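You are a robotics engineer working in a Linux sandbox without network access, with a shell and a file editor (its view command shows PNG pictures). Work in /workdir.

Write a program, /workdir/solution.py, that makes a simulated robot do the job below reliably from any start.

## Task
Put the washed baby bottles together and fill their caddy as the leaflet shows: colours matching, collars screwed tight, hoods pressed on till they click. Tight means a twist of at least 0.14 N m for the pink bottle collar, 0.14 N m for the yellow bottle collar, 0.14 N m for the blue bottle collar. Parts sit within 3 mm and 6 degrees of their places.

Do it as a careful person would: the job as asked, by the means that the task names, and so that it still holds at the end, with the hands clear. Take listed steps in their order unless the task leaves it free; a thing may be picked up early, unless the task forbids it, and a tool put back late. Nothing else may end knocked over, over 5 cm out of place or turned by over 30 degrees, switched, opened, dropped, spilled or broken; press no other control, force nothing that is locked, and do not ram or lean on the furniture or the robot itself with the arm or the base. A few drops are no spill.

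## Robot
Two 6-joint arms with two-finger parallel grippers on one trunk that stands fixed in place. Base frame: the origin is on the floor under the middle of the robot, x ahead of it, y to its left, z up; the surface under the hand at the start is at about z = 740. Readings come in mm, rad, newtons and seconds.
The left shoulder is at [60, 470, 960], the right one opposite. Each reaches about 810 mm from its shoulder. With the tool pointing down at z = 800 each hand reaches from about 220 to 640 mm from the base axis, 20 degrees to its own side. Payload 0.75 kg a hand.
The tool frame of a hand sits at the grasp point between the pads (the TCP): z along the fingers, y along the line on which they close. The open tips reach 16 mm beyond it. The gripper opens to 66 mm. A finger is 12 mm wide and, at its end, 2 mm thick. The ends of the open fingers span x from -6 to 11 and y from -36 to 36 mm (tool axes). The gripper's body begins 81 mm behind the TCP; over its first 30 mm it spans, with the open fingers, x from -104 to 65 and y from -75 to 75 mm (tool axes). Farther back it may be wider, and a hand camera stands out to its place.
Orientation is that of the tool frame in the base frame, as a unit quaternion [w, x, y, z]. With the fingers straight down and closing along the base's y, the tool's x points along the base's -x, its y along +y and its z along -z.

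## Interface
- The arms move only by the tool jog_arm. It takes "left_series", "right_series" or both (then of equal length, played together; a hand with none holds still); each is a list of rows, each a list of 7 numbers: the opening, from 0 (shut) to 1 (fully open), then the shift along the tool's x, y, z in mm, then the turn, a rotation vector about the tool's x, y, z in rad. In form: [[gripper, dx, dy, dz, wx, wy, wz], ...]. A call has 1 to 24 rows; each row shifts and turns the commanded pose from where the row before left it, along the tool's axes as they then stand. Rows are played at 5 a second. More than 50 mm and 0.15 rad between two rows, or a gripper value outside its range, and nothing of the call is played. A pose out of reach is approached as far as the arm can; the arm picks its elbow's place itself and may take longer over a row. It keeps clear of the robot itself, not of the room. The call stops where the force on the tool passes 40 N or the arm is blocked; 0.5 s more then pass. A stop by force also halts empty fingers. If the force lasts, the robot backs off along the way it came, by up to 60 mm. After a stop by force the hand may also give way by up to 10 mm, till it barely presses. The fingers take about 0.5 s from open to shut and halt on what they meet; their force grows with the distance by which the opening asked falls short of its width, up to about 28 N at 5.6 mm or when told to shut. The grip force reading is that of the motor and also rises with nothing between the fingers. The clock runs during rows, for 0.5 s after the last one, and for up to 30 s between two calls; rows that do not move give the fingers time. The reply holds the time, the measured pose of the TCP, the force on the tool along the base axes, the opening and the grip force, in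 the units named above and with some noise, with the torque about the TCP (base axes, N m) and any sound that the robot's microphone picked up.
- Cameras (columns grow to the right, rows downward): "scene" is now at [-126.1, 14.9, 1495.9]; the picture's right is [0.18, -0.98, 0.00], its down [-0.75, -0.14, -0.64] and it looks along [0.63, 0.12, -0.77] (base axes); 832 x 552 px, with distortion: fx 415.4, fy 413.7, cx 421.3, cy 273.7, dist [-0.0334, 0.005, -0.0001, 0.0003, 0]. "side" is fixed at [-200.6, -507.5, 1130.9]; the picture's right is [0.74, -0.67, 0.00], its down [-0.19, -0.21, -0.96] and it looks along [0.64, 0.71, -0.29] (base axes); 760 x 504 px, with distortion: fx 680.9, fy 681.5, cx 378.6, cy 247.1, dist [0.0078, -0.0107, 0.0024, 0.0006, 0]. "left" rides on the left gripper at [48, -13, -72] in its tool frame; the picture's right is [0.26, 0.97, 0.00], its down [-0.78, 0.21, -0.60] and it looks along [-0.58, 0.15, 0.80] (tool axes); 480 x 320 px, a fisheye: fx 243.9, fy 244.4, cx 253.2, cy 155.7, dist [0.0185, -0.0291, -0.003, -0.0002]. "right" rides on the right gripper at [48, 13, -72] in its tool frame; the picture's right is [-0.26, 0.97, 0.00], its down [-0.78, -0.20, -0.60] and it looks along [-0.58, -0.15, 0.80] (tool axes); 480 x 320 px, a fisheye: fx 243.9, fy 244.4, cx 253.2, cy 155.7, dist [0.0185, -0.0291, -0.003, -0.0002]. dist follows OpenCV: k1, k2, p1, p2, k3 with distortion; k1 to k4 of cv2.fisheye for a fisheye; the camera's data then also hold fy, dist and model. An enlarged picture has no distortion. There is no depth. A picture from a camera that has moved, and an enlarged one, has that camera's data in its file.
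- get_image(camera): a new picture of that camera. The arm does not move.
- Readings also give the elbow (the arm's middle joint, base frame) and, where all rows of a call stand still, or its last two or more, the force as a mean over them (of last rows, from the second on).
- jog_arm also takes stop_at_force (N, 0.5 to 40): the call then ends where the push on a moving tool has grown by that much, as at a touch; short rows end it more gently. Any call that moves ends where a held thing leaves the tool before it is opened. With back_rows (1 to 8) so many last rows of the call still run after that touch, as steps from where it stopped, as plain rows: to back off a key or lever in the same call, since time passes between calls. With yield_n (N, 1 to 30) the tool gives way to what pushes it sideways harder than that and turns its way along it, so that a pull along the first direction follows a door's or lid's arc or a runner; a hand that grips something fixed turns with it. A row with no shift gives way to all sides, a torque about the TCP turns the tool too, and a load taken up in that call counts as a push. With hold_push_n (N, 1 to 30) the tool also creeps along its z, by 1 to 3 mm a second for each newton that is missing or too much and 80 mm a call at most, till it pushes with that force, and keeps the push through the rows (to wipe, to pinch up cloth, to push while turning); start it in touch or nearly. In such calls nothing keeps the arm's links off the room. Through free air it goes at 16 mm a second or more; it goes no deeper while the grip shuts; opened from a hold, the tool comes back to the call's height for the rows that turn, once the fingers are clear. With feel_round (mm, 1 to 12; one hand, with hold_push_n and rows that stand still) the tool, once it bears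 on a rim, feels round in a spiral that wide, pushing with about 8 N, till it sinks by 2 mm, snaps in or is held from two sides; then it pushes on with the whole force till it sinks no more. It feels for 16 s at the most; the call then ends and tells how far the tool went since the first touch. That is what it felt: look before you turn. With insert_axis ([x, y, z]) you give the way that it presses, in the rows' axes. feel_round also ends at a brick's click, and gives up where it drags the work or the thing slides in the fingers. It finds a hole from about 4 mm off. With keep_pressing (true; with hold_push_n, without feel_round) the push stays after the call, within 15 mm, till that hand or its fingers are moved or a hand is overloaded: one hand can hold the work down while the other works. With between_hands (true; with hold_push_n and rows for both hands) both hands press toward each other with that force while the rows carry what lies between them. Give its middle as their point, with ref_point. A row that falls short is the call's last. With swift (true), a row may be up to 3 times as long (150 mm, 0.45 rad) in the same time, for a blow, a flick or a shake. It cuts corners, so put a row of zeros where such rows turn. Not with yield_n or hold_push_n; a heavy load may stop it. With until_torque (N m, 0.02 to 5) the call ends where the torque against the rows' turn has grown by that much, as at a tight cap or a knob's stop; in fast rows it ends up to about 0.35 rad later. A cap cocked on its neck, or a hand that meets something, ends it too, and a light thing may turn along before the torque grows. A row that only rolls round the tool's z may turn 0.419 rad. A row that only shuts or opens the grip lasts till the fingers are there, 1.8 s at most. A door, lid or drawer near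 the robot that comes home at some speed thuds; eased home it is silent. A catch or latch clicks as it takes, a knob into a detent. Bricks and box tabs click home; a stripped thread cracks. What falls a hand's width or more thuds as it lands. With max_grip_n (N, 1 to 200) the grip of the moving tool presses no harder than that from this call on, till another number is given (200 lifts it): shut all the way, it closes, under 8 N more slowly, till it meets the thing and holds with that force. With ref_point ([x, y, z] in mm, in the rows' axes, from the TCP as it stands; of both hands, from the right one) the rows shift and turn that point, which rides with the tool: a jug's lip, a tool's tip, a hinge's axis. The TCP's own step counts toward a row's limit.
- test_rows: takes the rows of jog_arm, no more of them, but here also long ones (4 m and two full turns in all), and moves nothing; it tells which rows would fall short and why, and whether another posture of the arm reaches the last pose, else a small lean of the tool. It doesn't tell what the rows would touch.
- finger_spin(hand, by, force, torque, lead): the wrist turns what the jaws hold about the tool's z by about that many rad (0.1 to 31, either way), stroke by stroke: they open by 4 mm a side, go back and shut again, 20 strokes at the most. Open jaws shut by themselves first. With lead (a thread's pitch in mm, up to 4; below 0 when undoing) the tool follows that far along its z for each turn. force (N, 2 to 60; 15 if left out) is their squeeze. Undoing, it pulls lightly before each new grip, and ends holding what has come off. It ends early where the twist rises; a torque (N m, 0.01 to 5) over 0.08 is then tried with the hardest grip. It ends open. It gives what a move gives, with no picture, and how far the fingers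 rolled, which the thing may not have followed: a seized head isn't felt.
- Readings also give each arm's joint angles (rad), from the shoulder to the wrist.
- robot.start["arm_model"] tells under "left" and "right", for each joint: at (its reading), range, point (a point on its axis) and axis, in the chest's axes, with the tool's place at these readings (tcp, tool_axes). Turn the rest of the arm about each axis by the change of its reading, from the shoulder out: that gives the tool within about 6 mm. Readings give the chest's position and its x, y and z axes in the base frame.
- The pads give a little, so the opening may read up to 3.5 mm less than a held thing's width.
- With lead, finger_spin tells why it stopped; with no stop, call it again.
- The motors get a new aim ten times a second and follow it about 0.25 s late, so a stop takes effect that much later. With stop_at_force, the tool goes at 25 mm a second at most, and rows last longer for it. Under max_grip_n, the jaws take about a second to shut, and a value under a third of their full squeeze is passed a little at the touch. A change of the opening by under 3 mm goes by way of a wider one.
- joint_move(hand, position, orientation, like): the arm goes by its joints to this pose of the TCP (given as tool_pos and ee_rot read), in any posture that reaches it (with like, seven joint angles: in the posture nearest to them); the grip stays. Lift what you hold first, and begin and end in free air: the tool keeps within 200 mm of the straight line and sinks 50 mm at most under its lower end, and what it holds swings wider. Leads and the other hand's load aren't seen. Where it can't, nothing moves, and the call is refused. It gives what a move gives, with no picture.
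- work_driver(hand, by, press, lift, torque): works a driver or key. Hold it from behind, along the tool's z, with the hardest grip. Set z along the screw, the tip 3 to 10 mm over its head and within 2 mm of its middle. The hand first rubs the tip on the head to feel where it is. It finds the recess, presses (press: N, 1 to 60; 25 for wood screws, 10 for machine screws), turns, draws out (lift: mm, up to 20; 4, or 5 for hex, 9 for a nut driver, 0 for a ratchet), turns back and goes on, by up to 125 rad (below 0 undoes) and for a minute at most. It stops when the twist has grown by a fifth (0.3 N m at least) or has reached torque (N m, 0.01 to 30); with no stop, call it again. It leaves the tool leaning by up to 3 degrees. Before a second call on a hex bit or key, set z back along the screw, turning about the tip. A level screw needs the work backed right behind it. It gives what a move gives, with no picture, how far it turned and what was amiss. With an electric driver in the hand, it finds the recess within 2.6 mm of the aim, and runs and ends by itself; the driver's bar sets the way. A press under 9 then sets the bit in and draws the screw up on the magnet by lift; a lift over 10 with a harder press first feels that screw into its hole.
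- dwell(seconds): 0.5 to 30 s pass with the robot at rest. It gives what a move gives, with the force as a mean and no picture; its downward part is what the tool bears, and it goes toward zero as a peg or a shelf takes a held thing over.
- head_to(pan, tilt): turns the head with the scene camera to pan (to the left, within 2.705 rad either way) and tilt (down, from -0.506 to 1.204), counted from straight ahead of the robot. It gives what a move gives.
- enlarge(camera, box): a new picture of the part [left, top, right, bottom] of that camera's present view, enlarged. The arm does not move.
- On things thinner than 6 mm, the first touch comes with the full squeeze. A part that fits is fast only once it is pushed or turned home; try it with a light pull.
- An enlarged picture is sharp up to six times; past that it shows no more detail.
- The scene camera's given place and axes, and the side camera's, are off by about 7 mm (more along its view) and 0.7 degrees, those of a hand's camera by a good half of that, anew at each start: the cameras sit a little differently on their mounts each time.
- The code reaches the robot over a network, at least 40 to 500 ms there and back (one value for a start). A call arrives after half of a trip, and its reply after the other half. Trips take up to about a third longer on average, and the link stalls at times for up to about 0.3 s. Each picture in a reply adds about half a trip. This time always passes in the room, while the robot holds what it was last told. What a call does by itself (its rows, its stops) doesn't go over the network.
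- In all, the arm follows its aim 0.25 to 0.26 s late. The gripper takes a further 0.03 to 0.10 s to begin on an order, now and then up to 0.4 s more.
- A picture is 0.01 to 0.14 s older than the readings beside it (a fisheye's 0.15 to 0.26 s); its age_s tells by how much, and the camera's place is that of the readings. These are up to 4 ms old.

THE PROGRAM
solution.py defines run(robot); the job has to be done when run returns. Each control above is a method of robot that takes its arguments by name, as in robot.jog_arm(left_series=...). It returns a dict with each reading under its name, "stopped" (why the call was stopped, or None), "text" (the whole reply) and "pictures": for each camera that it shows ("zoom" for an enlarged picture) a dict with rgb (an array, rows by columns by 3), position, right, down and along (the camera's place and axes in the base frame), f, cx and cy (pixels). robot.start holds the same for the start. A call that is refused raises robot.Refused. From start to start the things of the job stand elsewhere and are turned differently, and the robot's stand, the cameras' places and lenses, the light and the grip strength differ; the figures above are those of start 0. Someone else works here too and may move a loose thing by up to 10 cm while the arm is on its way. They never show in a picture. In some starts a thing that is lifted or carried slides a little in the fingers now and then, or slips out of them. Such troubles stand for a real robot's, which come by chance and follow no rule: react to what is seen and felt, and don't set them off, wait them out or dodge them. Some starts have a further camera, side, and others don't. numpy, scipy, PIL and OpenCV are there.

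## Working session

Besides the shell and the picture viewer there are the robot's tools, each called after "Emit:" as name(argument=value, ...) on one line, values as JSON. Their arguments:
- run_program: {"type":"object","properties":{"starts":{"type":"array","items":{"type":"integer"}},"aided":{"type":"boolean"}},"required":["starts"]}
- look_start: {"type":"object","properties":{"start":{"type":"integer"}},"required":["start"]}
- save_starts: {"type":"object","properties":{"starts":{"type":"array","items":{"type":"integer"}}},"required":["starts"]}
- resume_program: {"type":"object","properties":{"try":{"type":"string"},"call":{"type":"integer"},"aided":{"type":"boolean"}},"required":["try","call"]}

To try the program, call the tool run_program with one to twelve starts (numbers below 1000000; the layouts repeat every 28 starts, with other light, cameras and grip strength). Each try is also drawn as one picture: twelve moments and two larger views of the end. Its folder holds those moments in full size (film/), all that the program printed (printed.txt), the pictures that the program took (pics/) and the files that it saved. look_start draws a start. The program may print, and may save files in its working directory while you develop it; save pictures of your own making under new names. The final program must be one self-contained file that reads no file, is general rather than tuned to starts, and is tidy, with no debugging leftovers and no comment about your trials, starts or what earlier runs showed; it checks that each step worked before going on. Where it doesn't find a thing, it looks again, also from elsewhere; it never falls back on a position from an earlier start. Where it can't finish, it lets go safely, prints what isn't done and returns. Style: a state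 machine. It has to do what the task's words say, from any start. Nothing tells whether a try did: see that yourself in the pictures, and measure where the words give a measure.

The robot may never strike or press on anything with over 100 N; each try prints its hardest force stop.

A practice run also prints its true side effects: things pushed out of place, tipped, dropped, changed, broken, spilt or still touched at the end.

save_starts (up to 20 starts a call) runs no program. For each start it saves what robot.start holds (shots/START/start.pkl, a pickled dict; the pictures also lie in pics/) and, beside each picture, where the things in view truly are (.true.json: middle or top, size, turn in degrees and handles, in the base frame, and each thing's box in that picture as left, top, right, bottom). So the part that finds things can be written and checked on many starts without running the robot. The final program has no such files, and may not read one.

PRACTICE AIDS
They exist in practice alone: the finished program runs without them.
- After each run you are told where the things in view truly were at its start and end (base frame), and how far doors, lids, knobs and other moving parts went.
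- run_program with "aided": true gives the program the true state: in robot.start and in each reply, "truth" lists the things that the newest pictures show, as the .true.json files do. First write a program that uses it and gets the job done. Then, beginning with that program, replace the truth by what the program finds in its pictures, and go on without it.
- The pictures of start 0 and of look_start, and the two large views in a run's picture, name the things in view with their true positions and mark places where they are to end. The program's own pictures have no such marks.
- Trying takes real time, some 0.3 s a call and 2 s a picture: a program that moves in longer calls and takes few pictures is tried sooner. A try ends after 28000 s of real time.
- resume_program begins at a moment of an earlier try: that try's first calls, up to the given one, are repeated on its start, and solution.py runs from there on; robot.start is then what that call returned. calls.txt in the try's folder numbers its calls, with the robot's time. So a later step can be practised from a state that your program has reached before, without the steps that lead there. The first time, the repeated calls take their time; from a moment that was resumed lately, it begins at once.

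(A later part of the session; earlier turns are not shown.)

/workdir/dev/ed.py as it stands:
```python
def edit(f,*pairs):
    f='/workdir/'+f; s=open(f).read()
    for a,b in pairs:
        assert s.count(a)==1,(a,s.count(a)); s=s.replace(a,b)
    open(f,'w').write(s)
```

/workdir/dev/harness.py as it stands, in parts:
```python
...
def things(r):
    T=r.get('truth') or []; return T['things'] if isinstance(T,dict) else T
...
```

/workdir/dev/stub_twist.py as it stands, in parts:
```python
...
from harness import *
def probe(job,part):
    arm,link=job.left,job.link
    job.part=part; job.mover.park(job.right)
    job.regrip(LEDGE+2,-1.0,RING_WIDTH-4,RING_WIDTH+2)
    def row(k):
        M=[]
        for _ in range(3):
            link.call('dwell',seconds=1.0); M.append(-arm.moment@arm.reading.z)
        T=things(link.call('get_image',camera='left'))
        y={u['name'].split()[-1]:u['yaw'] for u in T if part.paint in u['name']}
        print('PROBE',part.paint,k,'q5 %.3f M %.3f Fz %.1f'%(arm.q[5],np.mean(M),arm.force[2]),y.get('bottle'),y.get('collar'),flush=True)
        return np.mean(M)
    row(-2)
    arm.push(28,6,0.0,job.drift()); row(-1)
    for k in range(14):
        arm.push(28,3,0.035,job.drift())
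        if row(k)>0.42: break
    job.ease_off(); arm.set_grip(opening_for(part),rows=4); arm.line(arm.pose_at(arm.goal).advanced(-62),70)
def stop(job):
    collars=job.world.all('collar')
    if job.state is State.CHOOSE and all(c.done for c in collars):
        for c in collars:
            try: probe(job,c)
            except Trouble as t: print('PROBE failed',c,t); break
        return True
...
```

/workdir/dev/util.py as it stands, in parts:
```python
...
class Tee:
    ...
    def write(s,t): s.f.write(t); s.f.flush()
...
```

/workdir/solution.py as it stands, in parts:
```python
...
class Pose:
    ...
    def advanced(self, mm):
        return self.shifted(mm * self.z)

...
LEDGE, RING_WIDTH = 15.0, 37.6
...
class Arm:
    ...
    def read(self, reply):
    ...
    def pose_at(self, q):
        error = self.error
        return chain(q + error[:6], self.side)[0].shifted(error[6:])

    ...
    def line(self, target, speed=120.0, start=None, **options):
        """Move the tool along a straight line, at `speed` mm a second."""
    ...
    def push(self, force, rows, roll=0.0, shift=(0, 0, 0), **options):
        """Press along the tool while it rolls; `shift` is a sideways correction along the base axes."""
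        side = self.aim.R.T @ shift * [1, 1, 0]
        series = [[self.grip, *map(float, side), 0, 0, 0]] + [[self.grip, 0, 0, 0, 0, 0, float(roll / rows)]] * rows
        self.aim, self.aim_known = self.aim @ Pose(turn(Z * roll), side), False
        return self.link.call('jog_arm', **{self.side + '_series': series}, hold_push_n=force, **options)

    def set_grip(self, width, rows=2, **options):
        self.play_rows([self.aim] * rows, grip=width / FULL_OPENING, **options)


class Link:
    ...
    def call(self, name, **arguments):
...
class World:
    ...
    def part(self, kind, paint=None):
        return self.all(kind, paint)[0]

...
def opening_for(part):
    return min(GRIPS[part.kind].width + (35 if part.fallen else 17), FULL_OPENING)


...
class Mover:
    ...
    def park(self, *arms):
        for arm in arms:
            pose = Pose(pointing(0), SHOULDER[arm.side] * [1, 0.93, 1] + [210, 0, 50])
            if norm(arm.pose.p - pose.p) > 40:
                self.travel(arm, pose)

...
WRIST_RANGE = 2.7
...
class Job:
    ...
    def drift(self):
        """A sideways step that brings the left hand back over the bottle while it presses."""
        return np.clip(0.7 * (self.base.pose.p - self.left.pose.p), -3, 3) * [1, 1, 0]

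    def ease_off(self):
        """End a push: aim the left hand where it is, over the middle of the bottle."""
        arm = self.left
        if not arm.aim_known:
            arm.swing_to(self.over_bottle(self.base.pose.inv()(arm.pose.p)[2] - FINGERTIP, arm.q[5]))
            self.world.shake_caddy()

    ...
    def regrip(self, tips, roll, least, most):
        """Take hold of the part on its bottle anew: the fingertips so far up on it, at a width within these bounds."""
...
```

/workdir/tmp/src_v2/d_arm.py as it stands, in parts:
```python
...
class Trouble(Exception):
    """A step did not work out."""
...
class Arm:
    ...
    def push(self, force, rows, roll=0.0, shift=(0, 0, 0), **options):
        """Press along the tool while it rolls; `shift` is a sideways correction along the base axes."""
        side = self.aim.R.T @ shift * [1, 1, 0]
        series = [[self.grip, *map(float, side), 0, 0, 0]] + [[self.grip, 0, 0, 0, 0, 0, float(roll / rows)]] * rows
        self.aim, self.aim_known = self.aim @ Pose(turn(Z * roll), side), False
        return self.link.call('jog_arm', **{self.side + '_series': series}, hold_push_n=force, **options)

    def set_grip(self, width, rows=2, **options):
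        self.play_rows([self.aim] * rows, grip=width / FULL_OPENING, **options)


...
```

```bash
cd /workdir && python3 - <<'EOF'
s=open('dev/stub_twist.py').read()
a=s.index('def probe'); b=s.index('def stop')
s=s[:a]+'''def probe(job,part):
    arm,link=job.left,job.link
    job.part=part; job.mover.park(job.right)
    job.regrip(LEDGE+2,-WRIST_RANGE,RING_WIDTH-4,RING_WIDTH+2)
    def row(T,hit):
        S=things(link.call('get_image',camera='left'))
        y={u['name'].split()[-1]:u['yaw'] for u in S if part.paint in u['name']}
        print('PROBE',part.paint,T,hit,'%.2f'%arm.q[5],y.get('bottle'),y.get('collar'),flush=True)
    row(0,'-')
    for T,step in ((0.14,0.02),(0.17,0.025),(0.21,0.03),(0.25,0.04),(0.30,0.05)):
        if arm.q[5]+23*step>WRIST_RANGE: break
        arm.push(26,5,0.0,job.drift())
        stopped=arm.push(26,23,23*step,job.drift(),until_torque=T)['stopped']
        row(T,'stop' if 'torque' in (stopped or '') else 'none')
    job.ease_off(); arm.set_grip(opening_for(part),rows=4); arm.line(arm.pose_at(arm.goal).advanced(-62),70)
'''+s[b:]
open('dev/stub_twist.py','w').write(s)
EOF
cp dev/stub_twist.py solution.py; python3 -c "
import sys; sys.path.insert(0,'.'); import solution; print('ok')"
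```

```text
ok
```

Emit:
run_program(starts=[122,117,105,110], aided=true)

```text
start 122: the program ran to its end; ended at 905 s after 540 calls; force stops 0; side effects: none; picture: runs/026_start122/film.png
truly, at the start (base frame, mm): pink baby bottle middle [507.0, 484.0, 800.0], turned 121.0 degrees; bottle teat middle [304.0, 210.0, 760.0], turned 97.0 degrees; yellow baby bottle middle [580.0, 527.0, 800.0], turned -169.0 degrees; bottle teat middle [403.0, 237.0, 760.0], turned 97.0 degrees; blue baby bottle middle [433.0, 440.0, 800.0], turned -99.0 degrees; bottle teat middle [413.0, 60.0, 760.0], turned 92.0 degrees; teat brush middle [611.0, 474.0, 805.0], turned 121.0 degrees; pink bottle collar middle [597.0, -15.0, 751.0], turned 102.0 degrees; pink bottle hood middle [477.0, -181.0, 762.0], turned 93.0 degrees; yellow bottle collar middle [309.0, -31.0, 751.0], turned 127.0 degrees; yellow bottle hood middle [571.0, -136.0, 762.0], turned 88.0 degrees; blue bottle collar middle [437.0, -62.0, 751.0], turned 74.0 degrees; blue bottle hood middle [286.0, -132.0, 762.0], turned 110.0 degrees; bottle drying board middle [517.0, 466.0, 765.0], turned -59.0 degrees; baby bottle caddy middle [495.0, 175.0, 760.0], turned -90.0 degrees; juicer lid middle [350.0, -355.0, 782.0], turned 90.0 degrees
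truly, at the end (base frame, mm): pink baby bottle middle [442.0, 327.0, 801.0], turned 13.0 degrees; bottle teat middle [481.0, 165.0, 870.0], turned 77.0 degrees; yellow baby bottle middle [460.0, 246.0, 801.0], turned -64.0 degrees; bottle teat middle [442.0, 327.0, 870.0], turned 69.0 degrees; blue baby bottle middle [480.0, 164.0, 801.0], turned -130.0 degrees; bottle teat middle [459.0, 247.0, 870.0], turned 48.0 degrees; teat brush middle [607.0, 476.0, 805.0], turned 115.0 degrees; pink bottle collar middle [442.0, 327.0, 854.0], turned -80.0 degrees; pink bottle hood middle [477.0, -181.0, 762.0], turned 93.0 degrees; yellow bottle collar middle [460.0, 246.0, 854.0], turned -129.0 degrees; yellow bottle hood middle [571.0, -136.0, 762.0], turned 88.0 degrees; blue bottle collar middle [480.0, 164.0, 854.0], turned -170.0 degrees; blue bottle hood middle [286.0, -132.0, 762.0], turned 110.0 degrees; baby bottle caddy middle [465.0, 226.0, 760.0], turned -77.0 degrees; bottle drying board middle [513.0, 477.0, 765.0], turned -64.0 degrees; juicer lid middle [350.0, -355.0, 782.0], turned 90.0 degrees

start 117: the program ran to its end; ended at 886 s after 484 calls; force stops 0; side effects: none; picture: runs/026_start117/film.png
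truly, at the start (base frame, mm): pink baby bottle middle [488.0, 462.0, 800.0], turned 94.0 degrees; bottle teat middle [361.0, 286.0, 760.0], turned 92.0 degrees; yellow baby bottle middle [573.0, 468.0, 800.0], turned 164.0 degrees; bottle teat middle [409.0, 209.0, 760.0], turned 86.0 degrees; blue baby bottle middle [403.0, 457.0, 800.0], turned -126.0 degrees; bottle teat middle [347.0, 90.0, 760.0], turned 102.0 degrees; teat brush middle [577.0, 406.0, 805.0], turned 94.0 degrees; pink bottle collar middle [545.0, -71.0, 751.0], turned 90.0 degrees; pink bottle hood middle [460.0, -123.0, 762.0], turned 113.0 degrees; yellow bottle collar middle [297.0, 15.0, 751.0], turned 85.0 degrees; yellow bottle hood middle [450.0, -22.0, 762.0], turned 84.0 degrees; blue bottle collar middle [379.0, 5.0, 751.0], turned 83.0 degrees; blue bottle hood middle [294.0, -127.0, 762.0], turned 61.0 degrees; bottle drying board middle [490.0, 442.0, 765.0], turned -86.0 degrees; baby bottle caddy middle [495.0, 175.0, 760.0], turned -90.0 degrees; baby bottle leaflet middle [734.0, 132.0, 873.0], turned -91.0 degrees
truly, at the end (base frame, mm): pink baby bottle middle [493.0, 291.0, 801.0], turned 25.0 degrees; bottle teat middle [501.0, 207.0, 870.0], turned 68.0 degrees; yellow baby bottle middle [502.0, 207.0, 801.0], turned -70.0 degrees; bottle teat middle [509.0, 124.0, 870.0], turned 62.0 degrees; blue baby bottle middle [508.0, 123.0, 801.0], turned -120.0 degrees; bottle teat middle [494.0, 291.0, 870.0], turned 97.0 degrees; teat brush middle [577.0, 406.0, 805.0], turned 94.0 degrees; pink bottle collar middle [493.0, 291.0, 854.0], turned -143.0 degrees; pink bottle hood middle [460.0, -123.0, 762.0], turned 113.0 degrees; yellow bottle collar middle [502.0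, 207.0, 854.0], turned -172.0 degrees; yellow bottle hood middle [450.0, -22.0, 762.0], turned 84.0 degrees; blue bottle collar middle [508.0, 123.0, 854.0], turned 166.0 degrees; blue bottle hood middle [294.0, -127.0, 762.0], turned 61.0 degrees; baby bottle caddy middle [502.0, 187.0, 760.0], turned -85.0 degrees; baby bottle leaflet middle [734.0, 132.0, 873.0], turned -91.0 degrees; juicer lid middle [350.0, -355.0, 782.0], turned 90.0 degrees

start 105: the program ran to its end; ended at 903 s after 495 calls; force stops 0; side effects: none; picture: runs/026_start105/film.png
truly, at the start (base frame, mm): pink baby bottle middle [525.0, 508.0, 800.0], turned 64.0 degrees; bottle teat middle [292.0, 212.0, 760.0], turned 71.0 degrees; yellow baby bottle middle [602.0, 471.0, 800.0], turned 134.0 degrees; bottle teat middle [402.0, 221.0, 760.0], turned 85.0 degrees; blue baby bottle middle [449.0, 545.0, 800.0], turned -156.0 degrees; bottle teat middle [387.0, 130.0, 760.0], turned 79.0 degrees; teat brush middle [575.0, 415.0, 805.0], turned 64.0 degrees; pink bottle collar middle [618.0, 65.0, 751.0], turned 96.0 degrees; pink bottle hood middle [434.0, -100.0, 762.0], turned 100.0 degrees; yellow bottle collar middle [306.0, -37.0, 751.0], turned 71.0 degrees; yellow bottle hood middle [618.0, -68.0, 762.0], turned 77.0 degrees; blue bottle collar middle [386.0, 42.0, 751.0], turned 82.0 degrees; blue bottle hood middle [348.0, -160.0, 762.0], turned 113.0 degrees; bottle drying board middle [517.0, 490.0, 765.0], turned -116.0 degrees; baby bottle caddy middle [495.0, 175.0, 760.0], turned -90.0 degrees; juicer lid middle [350.0, -355.0, 782.0], turned 90.0 degrees
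truly, at the end (base frame, mm): pink baby bottle middle [499.0, 284.0, 801.0], turned 57.0 degrees; bottle teat middle [500.0, 284.0, 870.0], turned 54.0 degrees; yellow baby bottle middle [504.0, 198.0, 801.0], turned 13.0 degrees; bottle teat middle [509.0, 113.0, 870.0], turned 81.0 degrees; blue baby bottle middle [510.0, 113.0, 801.0], turned -76.0 degrees; bottle teat middle [504.0, 198.0, 870.0], turned 80.0 degrees; teat brush middle [575.0, 415.0, 805.0], turned 64.0 degrees; pink bottle collar middle [499.0, 284.0, 854.0], turned 170.0 degrees; pink bottle hood middle [434.0, -100.0, 762.0], turned 100.0 degrees; yellow bottle collar middle [504.0, 198.0, 854.0], turned 178.0 degrees; yellow bottle hood middle [618.0, -68.0, 762.0], turned 77.0 degrees; blue bottle collar middle [510.0, 113.0, 854.0], turned 164.0 degrees; blue bottle hood middle [348.0, -160.0, 762.0], turned 113.0 degrees; baby bottle caddy middle [506.0, 178.0, 760.0], turned -86.0 degrees; juicer lid middle [350.0, -355.0, 782.0], turned 90.0 degrees; juicer motor middle [470.0, -525.0, 802.0], turned -90.0 degrees

start 110: the program ran to its end; ended at 1007 s after 508 calls; force stops 0; side effects: none; picture: runs/026_start110/film.png
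truly, at the start (base frame, mm): pink baby bottle middle [393.0, 496.0, 800.0], turned 107.0 degrees; bottle teat middle [280.0, 202.0, 760.0], turned 108.0 degrees; yellow baby bottle middle [474.0, 521.0, 800.0], turned 177.0 degrees; bottle teat middle [404.0, 174.0, 760.0], turned 72.0 degrees; blue baby bottle middle [312.0, 471.0, 800.0], turned -113.0 degrees; bottle teat middle [362.0, 57.0, 760.0], turned 80.0 degrees; teat brush middle [493.0, 462.0, 805.0], turned 107.0 degrees; pink bottle collar middle [520.0, -58.0, 751.0], turned 72.0 degrees; pink bottle hood middle [438.0, -121.0, 762.0], turned 108.0 degrees; yellow bottle collar middle [291.0, 50.0, 751.0], turned 84.0 degrees; yellow bottle hood middle [553.0, -134.0, 762.0], turned 64.0 degrees; blue bottle collar middle [391.0, -8.0, 751.0], turned 77.0 degrees; blue bottle hood middle [450.0, -205.0, 762.0], turned 94.0 degrees; bottle drying board middle [399.0, 477.0, 765.0], turned -73.0 degrees; baby bottle caddy middle [495.0, 175.0, 760.0], turned -90.0 degrees; baby bottle leaflet middle [739.0, 227.0, 873.0], turned -85.0 degrees
truly, at the end (base frame, mm): pink baby bottle middle [453.0, 333.0, 801.0], turned 4.0 degrees; bottle teat middle [453.0, 333.0, 870.0], turned 87.0 degrees; yellow baby bottle middle [456.0, 247.0, 801.0], turned -63.0 degrees; bottle teat middle [457.0, 164.0, 870.0], turned -140.0 degrees; blue baby bottle middle [458.0, 163.0, 801.0], turned 129.0 degrees; bottle teat middle [456.0, 246.0, 870.0], turned 85.0 degrees; teat brush middle [493.0, 462.0, 805.0], turned 107.0 degrees; pink bottle collar middle [453.0, 333.0, 854.0], turned 125.0 degrees; pink bottle hood middle [438.0, -121.0, 762.0], turned 108.0 degrees; yellow bottle collar middle [456.0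, 247.0, 854.0], turned -156.0 degrees; yellow bottle hood middle [553.0, -134.0, 762.0], turned 64.0 degrees; blue bottle collar middle [458.0, 163.0, 854.0], turned 60.0 degrees; blue bottle hood middle [450.0, -205.0, 762.0], turned 94.0 degrees; baby bottle caddy middle [456.0, 228.0, 760.0], turned -88.0 degrees; juicer lid middle [350.0, -355.0, 782.0], turned 90.0 degrees; baby bottle leaflet middle [739.0, 227.0, 873.0], turned -85.0 degrees
```

```bash
cd /workdir && cp tmp/solution_021.py solution.py; echo 'torque stop(hit?):collar gain on bottle deg/bottle spin deg'; for d in runs/026_*; do echo "== $d"; grep -E '^[A-Z_]+:|Traceback|PROBE failed|crack' $d/log.txt; python3 - $d/log.txt <<'EOF'
import sys,re,collections
R=collections.defaultdict(list)
for l in open(sys.argv[1]):
    w=l.split()
    if w[:1]==['PROBE'] and w[1]!='failed': R[w[1]].append(w[2:])
for c,rows in R.items():
    out=[];r0=None
    for T,hit,q,b,k2 in rows:
        if 'None' in (b,k2): out.append(f'{T}:?'); continue
        rel=float(b)-float(k2)
        if r0 is None: r0,b0=rel,float(b); continue
        out.append(f'{T}({hit}):{(rel-r0+180)%360-180:.0f}/{(b0-float(b)+180)%360-180:.0f}')
    print(f'{c:7s}','  '.join(out))
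EOF
done
```

```text
torque stop(hit?):collar gain on bottle deg/bottle spin deg
== runs/026_start105
PICK: the pink collar is not where it was
PROBE failed yellow collar the yellow collar has shifted
pink    0.14(stop):1/3  0.17(stop):1/3  0.21(stop):0/2  0.25(stop):-2/2  0.3(none):-58/8
== runs/026_start110
HAND_ACROSS: the pink bottle has shifted
PROBE failed blue collar the caddy is not where it was
pink    0.14(stop):0/5  0.17(stop):0/4  0.21(stop):-1/4  0.25(stop):-1/3  0.3(stop):0/3
yellow  0.14(stop):0/1  0.17(stop):-1/0  0.21(stop):-1/-3  0.25(none):-12/-4  0.3(stop):-10/-19
== runs/026_start117
PICK: the yellow collar is not where it was
PROBE failed yellow collar the yellow collar has shifted
pink    0.14(stop):-1/6  0.17(stop):-1/6  0.21(stop):-1/5  0.25(stop):-1/6  0.3(none):-59/20
== runs/026_start122
PICK: the teat is not where it was
PROBE failed yellow collar the left hand has no free way to [493. 193. 925.]
pink    0.14(stop):-1/3  0.17(stop):0/2  0.21(stop):0/0  0.25(stop):-1/-2  0.3(stop):-56/-20
```

```bash
cd /workdir; for s in 105 122; do f=runs/026_start$s/log.txt; n=$(grep -n 'PROBE pink 0 ' $f | cut -d: -f1); sed -n "$n,$((n+22))p" $f | sed -E "s/'hold_push_n'/P/; s/'until_torque'/T/; s/\(left hand\).*//" | cut -c1-170; echo; done; ls runs/026_start105/pics | sort -n | tail -24 | grep png | tr '\n' ' '
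```

```text
PROBE pink 0 - -2.70 62.0 139.0
   #476 t876 jog_a l n6 {P: 26} p[496.7 277.3 875.8] w36.3 g26.1 F[-0.7 -0.7 29.8] Mz0.03  
   #477 t882 jog_a l n24 {P: 26, T: 0.14} p[494.5 277.  876. ] w35.6 g23.6 F[-2.7  1.7  3. ] Mz0.02 stopped in row 17 
PROBE pink 0.14 stop -2.45 59.0 135.0
   #479 t884 jog_a l n6 {P: 26} p[497.1 271.9 875.9] w35.6 g23.7 F[-5.3  1.4 31.1] Mz-0.04  
   #480 t886 jog_a l n24 {P: 26, T: 0.17} p[495.9 270.7 877. ] w35.6 g23.8 F[-3.3  0.5  3.2] Mz0.01 stopped in row 4 
PROBE pink 0.17 stop -2.43 59.0 135.0
   #482 t888 jog_a l n6 {P: 26} p[499.1 264.7 876.8] w35.6 g23.9 F[-9.6  3.5 29.5] Mz-0.13  
   #483 t890 jog_a l n24 {P: 26, T: 0.21} p[497.6 264.6 877.7] w35.6 g23.8 F[-3.7  2.   5. ] Mz-0.1 stopped in row 5 
PROBE pink 0.21 stop -2.41 60.0 137.0
   #485 t892 jog_a l n6 {P: 26} p[504.2 262.7 878.8] w35.3 g23.1 F[-12.    7.7  27.7] Mz-0.18  
   #486 t893 jog_a l n24 {P: 26, T: 0.25} p[505.6 262.1 880.4] w35.3 g23.3 F[-0.3  0.3  5.6] Mz-0.26 stopped in row 4 
PROBE pink 0.25 stop -2.39 60.0 139.0
   #488 t895 jog_a l n6 {P: 26} p[517.  251.7 871.3] w0.0 g0.0 F[-0.7  0.1  1.7] Mz0.05  
   #489 t896 jog_a l n24 {P: 26, T: 0.3} p[513.1 251.1 859.3] w0.0 g19.7 F[ 5.9 -3.  -0.3] Mz-0.06 stopped in row 1 
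PROBE pink 0.3 none -2.42 54.0 -171.0
   #491 t898 joint l n0  p[490.8 271.2 866.1] w0.0 g20.7 F[-6.1 -1.8  4.6] Mz0.06  
   #492 t899 jog_a l n4  p[492.5 282.9 860.8] w63.5 g0.0 F[-3.9  1.3  0.7] Mz-0.02  
   #493 t901 jog_a l n5  p[489.7 282.1 919.8] w63.5 g0.0 F[ 1.7 -0.8 -5.7] Mz-0.02  
   #494 t903 jog_a l n5  p[487.5 199.2 925.3] w63.5 g0.0 F[-10.4   6.7  -2. ] Mz0.01  
  look495 1.0s pcup0.5 ycup0.3 bcup0.2 pbot0.4 ybot0.4 bbot0.4 pcol0.8 ycol0.3 bcol0.1 otea1.0 otea0.8
  truth caddy [504.0, 198.0, 854.0] tilt 0 vs 1 err [-14.3  -0.6  -0.9] rel [-0.3 -0.2 -0.6] m0.33  ('yaws', [13.0, 178.0])
     refit yellow collar 0.32 1.0

PROBE pink 0 - -2.70 -15.0 -164.0
   #523 t876 jog_a l n6 {P: 26} p[500.3 273.6 875.8] w36.4 g33.2 F[-1.7  0.3 25.6] Mz0.07  
   #524 t879 jog_a l n24 {P: 26, T: 0.14} p[496.7 274.6 874.7] w36.0 g32.5 F[-2.5  0.6  2.6] Mz0.02 stopped in row 8 
PROBE pink 0.14 stop -2.61 -18.0 -166.0
   #526 t881 jog_a l n6 {P: 26} p[500.  268.6 875.4] w36.0 g33.1 F[-3.8 -0.8 26.8] Mz0.02  
   #527 t885 jog_a l n24 {P: 26, T: 0.17} p[498.8 266.9 876. ] w35.2 g30.1 F[ 2.6 -2.1  5.7] Mz-0.06 stopped in row 9 
PROBE pink 0.17 stop -2.49 -17.0 -166.0
   #529 t887 jog_a l n6 {P: 26} p[501.8 263.5 876.1] w35.2 g30.7 F[-10.4   5.3  29.2] Mz-0.02  
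   #530 t888 jog_a l n24 {P: 26, T: 0.21} p[500.6 263.8 877. ] w35.2 g30.3 F[-3.8  2.2  4.6] Mz-0.03 stopped in row 4 
PROBE pink 0.21 stop -2.49 -15.0 -164.0
   #532 t890 jog_a l n6 {P: 26} p[506.6 262.  877.8] w35.2 g30.1 F[-12.5   7.1  27.7] Mz-0.05  
   #533 t893 jog_a l n24 {P: 26, T: 0.25} p[511.3 259.2 880.2] w29.2 g33.0 F[0.  1.  4.8] Mz-0.04 stopped in row 7 
PROBE pink 0.25 stop -2.35 -13.0 -161.0
   #535 t895 jog_a l n6 {P: 26} p[518.2 249.8 855.4] w0.0 g25.6 F[-5.5  2.3  4.2] Mz0.09  
   #536 t901 jog_a l n24 {P: 26, T: 0.3} p[538.4 222.2 791.7] w0.0 g25.8 F[ 3.1 -2.6  3.6] Mz0.09 stopped in row 21 
PROBE pink 0.3 stop -1.55 5.0 -88.0
   #538 t902 joint l n0  p[494.2 269.  795.9] w0.0 g25.9 F[10.6 -7.9 -2.5] Mz0.02  
   #539 t904 jog_a l n4  p[493.3 271.7 797.2] w64.0 g0.0 F[11.4 -7.  -0.1] Mz0.03  
   #540 t905 jog_a l n5  p[491.5 278.2 852.3] w64.4 g0.1 F[ 1.6  0.  -6.3] Mz0.01  
PROBE failed yellow collar the left hand has no free way to [493. 193. 925.]

498_left.png 506_left.png 515_left.png 519_left.png 521_left.png 525_left.png 528_left.png 531_left.png 534_left.png 537_left.png 540_left.png 545_left.png 
```

```bash
cd /workdir; cat src/f_moves.py
```

```text
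from e_world import *


# ------------------------------------------------------- moving and gripping

# Where the fingertips end along a part (as a rule, at full stretch, upside down), its width there, the squeeze.
Grip = namedtuple('Grip', 'tips far_tips inverted_tips width squeeze')
GRIPS = {'bottle': Grip(64.0, 50.0, 26.0, 52.0, 200), 'teat': Grip(10.5, 10.5, 16.0, 27.0, 14),
         'collar': Grip(3.5, 5.0, 14.0, 47.0, 200), 'hood': Grip(14.0, 22.0, 22.0, 44.0, 200),
         'brush': Grip(39.0, 39.0, 39.0, 13.0, 200)}
FINGERTIP = 17.0
TIP_CORNERS = np.array([[7.7, 0, FINGERTIP], [-2.1, 0, FINGERTIP]])
EMPTY_WIDTH = 4.0
AMPLE_ROOM = 12.0
FERRY_COST = 9.0
FERRY_SPOTS = [np.array([x, y, TABLE]) for x in range(300, 421, 20) for y in range(-60, 261, 20)]
# The palm stays on the near side of the leaflet, which leans back from this x by so much for each mm of height.
BACK_EDGE, BACK_SLOPE = 690.0, 0.4


def stands(part):
    return abs(part.pose.z[2]) > 0.8


def opening_for(part):
    return min(GRIPS[part.kind].width + (35 if part.fallen else 17), FULL_OPENING)


def lean_of(held):
    """The lean of the tool at which a part, held as `held` in tool axes, is upright."""
    return float(np.arctan2(-held.z[0], -held.z[2]))


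def ferries_needed(arm, kind, held, slack):
    """0 if a part that is held thus can go to its place, 1 if it can be stood up to be taken anew, else many."""
    lean = np.degrees(lean_of(held))
    if kind == 'brush':
        return 0 if arm.side == 'left' and abs(lean - 50) < 5 + 2 * slack else 4
    if arm.side == 'left' and not slack < abs(lean) < 180 - slack:
        return 0
    return 1 if -55 < lean < 85 else 4


def grasp_of(part, yaw, lean=0.0, far=False):
    """The tool pose that takes a part across its axis; if it is far, with the ends of the fingers."""
    grip, axis, R = GRIPS[part.kind], part.pose.z, pointing(yaw, lean)
    if stands(part):
        R = swing(Z, axis * np.sign(axis[2])) @ R
    else:
        R = swing(R[:, 1], R[:, 1] - (R[:, 1] @ axis) * axis) @ R
    depth, from_top = 10.0 if far else 6.0, -R[:, 2] @ axis
    if from_top > 0.15:
        height = (grip.far_tips if far else grip.tips) - ((TIP_CORNERS - Z * depth) @ R.T @ axis).min()
    else:
        height = np.interp(from_top, (-1, 0), (grip.inverted_tips - FINGERTIP + depth, MIDDLES[part.kind]))
    grasp = Pose(R, part.pose(Z * height)).advanced(-depth)
    return grasp.shifted(Z * max(TABLE + 2 - grasp(TIP_CORNERS)[:, 2].min(), 0))


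def holding_at(part, place, yaw, lean):
    """The tool pose that has a held part stand upright with its foot at a place."""
    tool = Pose(pointing(yaw, lean))
    pose = tool @ part.frame.local
    return tool.turned(swing(pose.z, Z), pose.p).shifted(place - pose.p)


def laying_at(part, spot, yaw, lean):
    """The tool pose at which a held part, or else a fingertip, touches the table at a spot."""
    tool, (r, z) = Pose(pointing(yaw, lean)), part.shape.profile.T
    pose = tool @ part.frame.local
    lowest = min(pose.p[2] + (z * pose.z[2] - r * norm(pose.z[:2])).min(), tool(TIP_CORNERS)[:, 2].min() - 1.5)
    return tool.shifted(spot - [*pose(Z * MIDDLES[part.kind])[:2], lowest])


def yaws_at(arm, point, span=100, step=10):
    """Directions in which a hand may face at a point, as (cost, yaw)."""
    return [(2 * abs(off), heading(point, arm.side) + off) for off in np.radians(range(-span, span + 1, step))]


def best_of(options, room_of):
    """Of options (cost, ...), the one with most room for its cost: (worth, ...), or None if none has room."""
    best = None
    for cost, *option in sorted(options, key=lambda option: option[0]):
        if best and AMPLE_ROOM - cost <= best[0]:
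            break
        room = min(room_of(*option), AMPLE_ROOM)
        if room > 1 and (best is None or room - cost > best[0]):
            best = (room - cost, *option)
    return best


class Mover:
    """Safe travel, picking up and setting down."""

    def __init__(self, world):
        self.world, self.arms = world, world.link.arms

    # -- planning

    def outside(self, arm):
        """Points on a hand and on what it holds, in tool axes."""
        points = hand_points(max(arm.width, arm.grip * FULL_OPENING))
        return points if arm.held is None else np.vstack([points, arm.held.frame.local(arm.held.points)])

    def room(self, arm, poses, points, ignore=(), extra=()):
        """The room round a hand at some poses; below 0 if one is out of reach, too low or too far back."""
        room = np.inf
        for pose in poses:
            x, _, height = (pose(PALM_POINTS) - Z * TABLE).T
            room = min(room, 250 * arm.leeway(pose), height.min(), (BACK_EDGE + BACK_SLOPE * height - x).min())
            if room < 0:
                return room
        return min(room, *(self.world.clearance(pose(points), ignore, extra) for pose in poses))

    def plan_pick(self, part, extra=()):
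        """The best way to take a part, also with extra bodies about: (worth, arm, yaw, lean, far), or None."""
        points, options = hand_points(opening_for(part)), []
        beneath = [body for body in (*self.world.at('caddy'), *self.world.fixtures)
                   if norm((body.pose.p - part.pose.p)[:2]) < 15]

        def room_of(arm, *way):
            grasp = grasp_of(part, *way)
            poses = [grasp, grasp.advanced(-32), grasp.advanced(-75), grasp.shifted(Z * 60)]
            return self.room(arm, poses, points, [part, *beneath], extra)

        for arm in self.arms.values():
            if stands(part):
                yaws = yaws_at(arm, part.pose.p)
            else:
                along = np.arctan2(part.pose.z[1], part.pose.z[0]) + np.array([0, np.pi])
                yaws = [(abs(wrap(yaw - heading(part.pose.p, arm.side))), yaw) for yaw in along]
            for lean in np.radians(range(0 if stands(part) else -35, 66, 5)):
                for cost, yaw in yaws:
                    held = grasp_of(part, yaw, lean).inv() @ part.pose
                    cost += 10 * abs(lean) + FERRY_COST * ferries_needed(arm, part.kind, held, 1)
                    cost += 5 * sum(tried is arm and abs(wrap(y - yaw)) < 0.4 and abs(old - lean) < 0.15
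                                    for tried, y, old, _ in part.ways_tried)
                    options += [(cost + 2 * far, arm, yaw, lean, far) for far in {False, lean > 0.6}]
        return best_of(options, room_of)

    def plan_ferry(self, arm, extra):
        """Where and how to lay down what a hand holds: (worth, spot, yaw, lean, tilt), or None.

        It is to rest upright if that can be done, else with its top toward the left shoulder.
        """
        part, points, options, free = arm.held, self.outside(arm), [], {}
        for index, spot in enumerate(FERRY_SPOTS):
            take = Pose(pointing(heading(spot, 'left')), spot + Z * 20)
            if self.arms['left'].leeway(take) > 0.08:
                free[index] = self.world.clearance(take(hand_points(FULL_OPENING)), extra=extra)
        leans = [lean for lean in np.radians(range(-38, 66))
                 if laying_at(part, 0 * Z, 0, lean)(PALM_POINTS)[:, 2].min() > 10]
        for rank, degrees in enumerate(RESTING_TILTS[part.kind]):
            for tilt in np.radians([degrees, -degrees] if degrees % 180 else [degrees]):
                misfit, lean = min((abs(wrap(lean_of(part.frame.local) - lean - tilt)), lean) for lean in leans)
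                for index in free:
                    spot = FERRY_SPOTS[index]
                    for cost, yaw in yaws_at(arm, spot, 160, 20):
                        off = abs(wrap(yaw - heading(spot, 'left') + np.pi * (tilt > 0)))
                        cost += 8 * abs(off - 0.6) if degrees % 180 else 0
                        cost += FERRY_COST * rank + 40 * misfit ** 2 + norm(spot - part.pose.p) / 100
                        options.append((cost, index, yaw, lean, tilt))

        def room_of(index, yaw, lean, _):
            if free[index] < 9:
                return 0
            pose = laying_at(part, FERRY_SPOTS[index], yaw, lean)
            return min(free[index], self.room(arm, [pose, pose.shifted(Z * 55), pose.advanced(-70)], points)) - 8

        plan = best_of(options, room_of)
        return plan and (plan[0], FERRY_SPOTS[plan[1]], *plan[2:])

    # -- moving

    def travel(self, arm, pose, q=None):
        """Go through free air, in an arc as high as need be."""
        q = arm.joints_for(pose) if q is None else q
        if joint_margin(q) < 0:
            raise Trouble(f'the {arm.side} hand cannot reach {np.round(pose.p)}')
        if not arm.aim_known:
            arm.swing_to(arm.q)
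        start, points = arm.goal, self.outside(arm)
        length = max(norm(arm.pose_at(start).p - pose.p) / 36, np.abs(q - start).max() / 0.1,
                     norm(arm.pose_at(start).offset_to(pose)[3:]) / 0.1)

        def room_at(joints):
            spots = arm.pose_at(joints)(points)
            return min(self.world.clearance(spots), spots[:, 2].min() - TABLE)

        enough, paths = min(room_at(start) - 3, room_at(q) - 3, 25), []
        for arc, steep in ((0, 0), (0.06, 0), (0.12, 0), (0.2, 0), (0.2, 0.2), (0.3, 0), (0.3, 0.2), (0.42, 0.1)):
            path = [start + ramp(s, steep, 1 - steep) * (q - start) - arc * np.sin(np.pi * s) ** 0.7 * np.eye(6)[1]
                    for s in eased(int(length * (1 + 3 * steep) + 15 * arc) + 3)[:-1]] + [q]
            paths.append((min(map(room_at, path)), path))
            if paths[-1][0] > enough:
                break
        room, path = max(paths, key=lambda found: found[0])
        if room < min(enough, 3):
            raise Trouble(f'the {arm.side} hand has no free way to {np.round(pose.p)}')
        arm.forget_play(np.exp(-length / 8))
        arm.bias = np.zeros(3)
        arm.follow(path)
        if np.abs(arm.q - q).max() > 0.2:
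            arm.swing_to(q)

    def park(self, *arms):
        for arm in arms:
            pose = Pose(pointing(0), SHOULDER[arm.side] * [1, 0.93, 1] + [210, 0, 50])
            if norm(arm.pose.p - pose.p) > 40:
                self.travel(arm, pose)

    def back_off(self, arm):
        """Open an empty hand, and draw a hand away from whatever it is near."""
        if arm.held is None and arm.grip == 0:
            arm.set_grip(arm.width + 17, rows=4)
        pose = arm.pose_at(arm.goal)
        points = pose(self.outside(arm))
        gaps = [part.distance(points).min() for part in self.world.at('hand') if arm.held is None]
        if min(self.world.clearance(points), points[:, 2].min() - TABLE - 45, *gaps) < 25:
            ways = (Z * 45, Z * 20) if arm.held else (-60 * pose.z, Z * 45, -30 * pose.z)
            for way in [way for way in ways if arm.leeway(pose.shifted(way)) > -0.1][:1]:
                arm.line(pose.shifted(way), 60)

    # -- looking on the way

    def glance(self, arm, part):
        """Look at a part with a hand's camera. Tells whether it sits quite otherwise than was thought."""
        if part.place == 'hand':
            if part.holder.width < EMPTY_WIDTH:
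                raise Trouble(f'the {part} has slipped out')
            part.loosen((1.0, 0.3, 1.0), (0.7, 1.5, 0.7))
        elif part.place == 'table':
            part.loosen((1.5, 1.5, 0))
        view = self.world.view(arm.side)
        self.world.observe(view)
        return (part.match < 0.6 or part.fallen) and self.world.refit(view, part)

    def sight(self, arm, part):
        """Look, and insist on seeing a part as it is thought to be."""
        if self.glance(arm, part):
            raise Trouble(f'the {part} has shifted')
        if self.world.caddy_astray():
            raise Trouble('the caddy is not where it was')
        if part.agreement < 0.4:
            if part.place == 'table':
                part.lose()
            raise Trouble(f'the {part} is not where it was')

    def line_up(self, arm, target, back, part, tolerance=1.0):
        """Creep onto a pose and look, till it is met. `target` gives the pose from what is known by then."""
        for slack in (1.0, 1.2, 1.5, 1.8, 2.2):
            point = np.zeros(3) if arm.held is None else arm.held.frame.local.p
            arm.creep(target(), back, point)
            self.sight(arm, part)
            miss = target()(point) - arm.pose(point)
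            note('miss', miss.round(1), np.degrees(angle_between(target().z, arm.pose.z)).round(1))
            if norm(np.cross(miss, unit(back))) < slack * tolerance and angle_between(target().z, arm.pose.z) < 0.03:
                return

    # -- gripping

    def take(self, arm, part, grasp, start=75):
        """Come at a part along the tool, looking on the way, and grip it. `grasp` gives the tool's pose."""
        grip = GRIPS[part.kind]
        arm.grip = opening_for(part) / FULL_OPENING
        self.travel(arm, grasp().advanced(-start))
        self.sight(arm, part)
        arm.line(grasp().advanced(-40))
        self.sight(arm, part)
        self.line_up(arm, grasp, -15 * grasp().z, part, 1.8)
        if (grasp().p - arm.pose.p) @ grasp().z > 2:
            arm.arrive(grasp(), grasp().z)
        arm.set_grip(0, rows=5, max_grip_n=grip.squeeze)
        from_top = grasp().z @ part.pose.z < -0.9
        if not max(grip.width - 9, EMPTY_WIDTH) < arm.width < (grip.width if from_top else 2 * part.shape.radius) + 3:
            raise Trouble(f'the {arm.side} hand closed to {arm.width} mm on the {part}')
        self.world.leave_fixtures(part)
        held = arm.pose.inv() @ part.pose
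        pads = held(Z * held.inv()(Z * 8)[2])
        held = held.turned(swing(held.z, held.z * [1, 0, 1]), pads).shifted(-Y * pads[1])
        part.put('hand', arm.pose @ held, IN_HAND, arm)
        arm.held, part.fallen = part, False

    def pick(self, arm, part, way):
        self.take(arm, part, lambda: grasp_of(part, *way))
        arm.line(arm.pose.shifted(Z * 60), 60)
        self.sight(arm, part)

    def let_go(self, arm):
        part, arm.held = arm.held, None
        arm.set_grip(max(opening_for(part), arm.width + 12), rows=4)

    def set_down(self, arm, spot, yaw, lean, tilt):
        """Lay the held part on the table, where it comes to rest at about that tilt toward the yaw."""
        part = arm.held

        def over(height):
            return laying_at(part, spot + Z * height, yaw, lean)

        self.travel(arm, over(55))
        if self.glance(arm, part):
            raise Trouble(f'the {part} has shifted')
        arm.line(over(12), 70)
        self.glance(arm, part)
        arm.line(over(-1), 14)
        rest = resting(part.kind, np.degrees(abs(tilt)), yaw + np.pi * (tilt < 0))
        part.fallen = bool(tilt) or angle_between(rest.z, part.pose.z) > 0.2 or part.match < 0.4
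        middle = Z * MIDDLES[part.kind]
        part.put('table', rest.shifted((part.pose(middle) - rest(middle)) * [1, 1, 0]), spreads((2, 2, 0.3), (0, 0, 3)))
        self.let_go(arm)
        arm.line(arm.pose.advanced(-70), 70)
        self.glance(arm, part)
```

```bash
cd /workdir && python3 - <<'EOF'
import sys; sys.path.insert(0,'dev')
from ed import edit
s=open('src/d_arm.py').read()
old=s[s.index("        side = self.aim.R.T @ shift * [1, 1, 0]"):s.index("    def set_grip")]
new='''        side, width = self.reading.R.T @ shift * [1, 1, 0], self.width
        series = [[self.grip, *map(float, side), 0, 0, 0]] + [[self.grip, 0, 0, 0, 0, 0, float(roll / rows)]] * rows
        self.aim_known = False
        reply = self.link.call('jog_arm', **{self.side + '_series': series}, hold_push_n=force, **options)
        if self.width < 0.7 * width:
            raise Trouble(f'the {self.side} fingers have slid off what they pressed on')
        return reply

'''
open('src/d_arm.py','w').write(s.replace(old,new))
s=open('dev/stub_twist.py').read()
a=s.index('def probe'); b=s.index('def stop')
s=s[:a]+'''def probe(job,part):
    arm,link=job.left,job.link
    job.part=part; job.mover.park(job.right)
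    def row(T,hit):
        S=things(link.call('get_image',camera='left'))
        y={u['name'].split()[-1]:u['yaw'] for u in S if part.paint in u['name']}
        print('PROBE',part.paint,T,hit,'%.2f'%arm.q[5],y.get('bottle'),y.get('collar'),flush=True)
    for k,(T,step) in enumerate(((0.14,0.025),(0.18,0.035),(0.22,0.045),(0.28,0.06))):
        job.regrip(LEDGE+2,-1.0,RING_WIDTH-4,RING_WIDTH+2)
        if k==0: row(0,'-')
        arm.push(25,5,0.0,job.drift())
        stopped=arm.push(25,23,23*step,job.drift(),until_torque=T)['stopped']
        row(T,'stop' if 'torque' in (stopped or '') else 'none')
    job.ease_off(); arm.set_grip(opening_for(part),rows=4); arm.line(arm.pose_at(arm.goal).advanced(-62),70)
'''+s[b:]
open('dev/stub_twist.py','w').write(s)
EOF
diff tmp/src_v2/d_arm.py src/d_arm.py; cp dev/stub_twist.py solution.py; python3 -c "
import sys; sys.path.insert(0,'.'); import solution; print('ok')"
```

```text
196c196
<         side = self.aim.R.T @ shift * [1, 1, 0]
---
>         side, width = self.reading.R.T @ shift * [1, 1, 0], self.width
198,199c198,202
<         self.aim, self.aim_known = self.aim @ Pose(turn(Z * roll), side), False
<         return self.link.call('jog_arm', **{self.side + '_series': series}, hold_push_n=force, **options)
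---
>         self.aim_known = False
>         reply = self.link.call('jog_arm', **{self.side + '_series': series}, hold_push_n=force, **options)
>         if self.width < 0.7 * width:
>             raise Trouble(f'the {self.side} fingers have slid off what they pressed on')
>         return reply
ok
```

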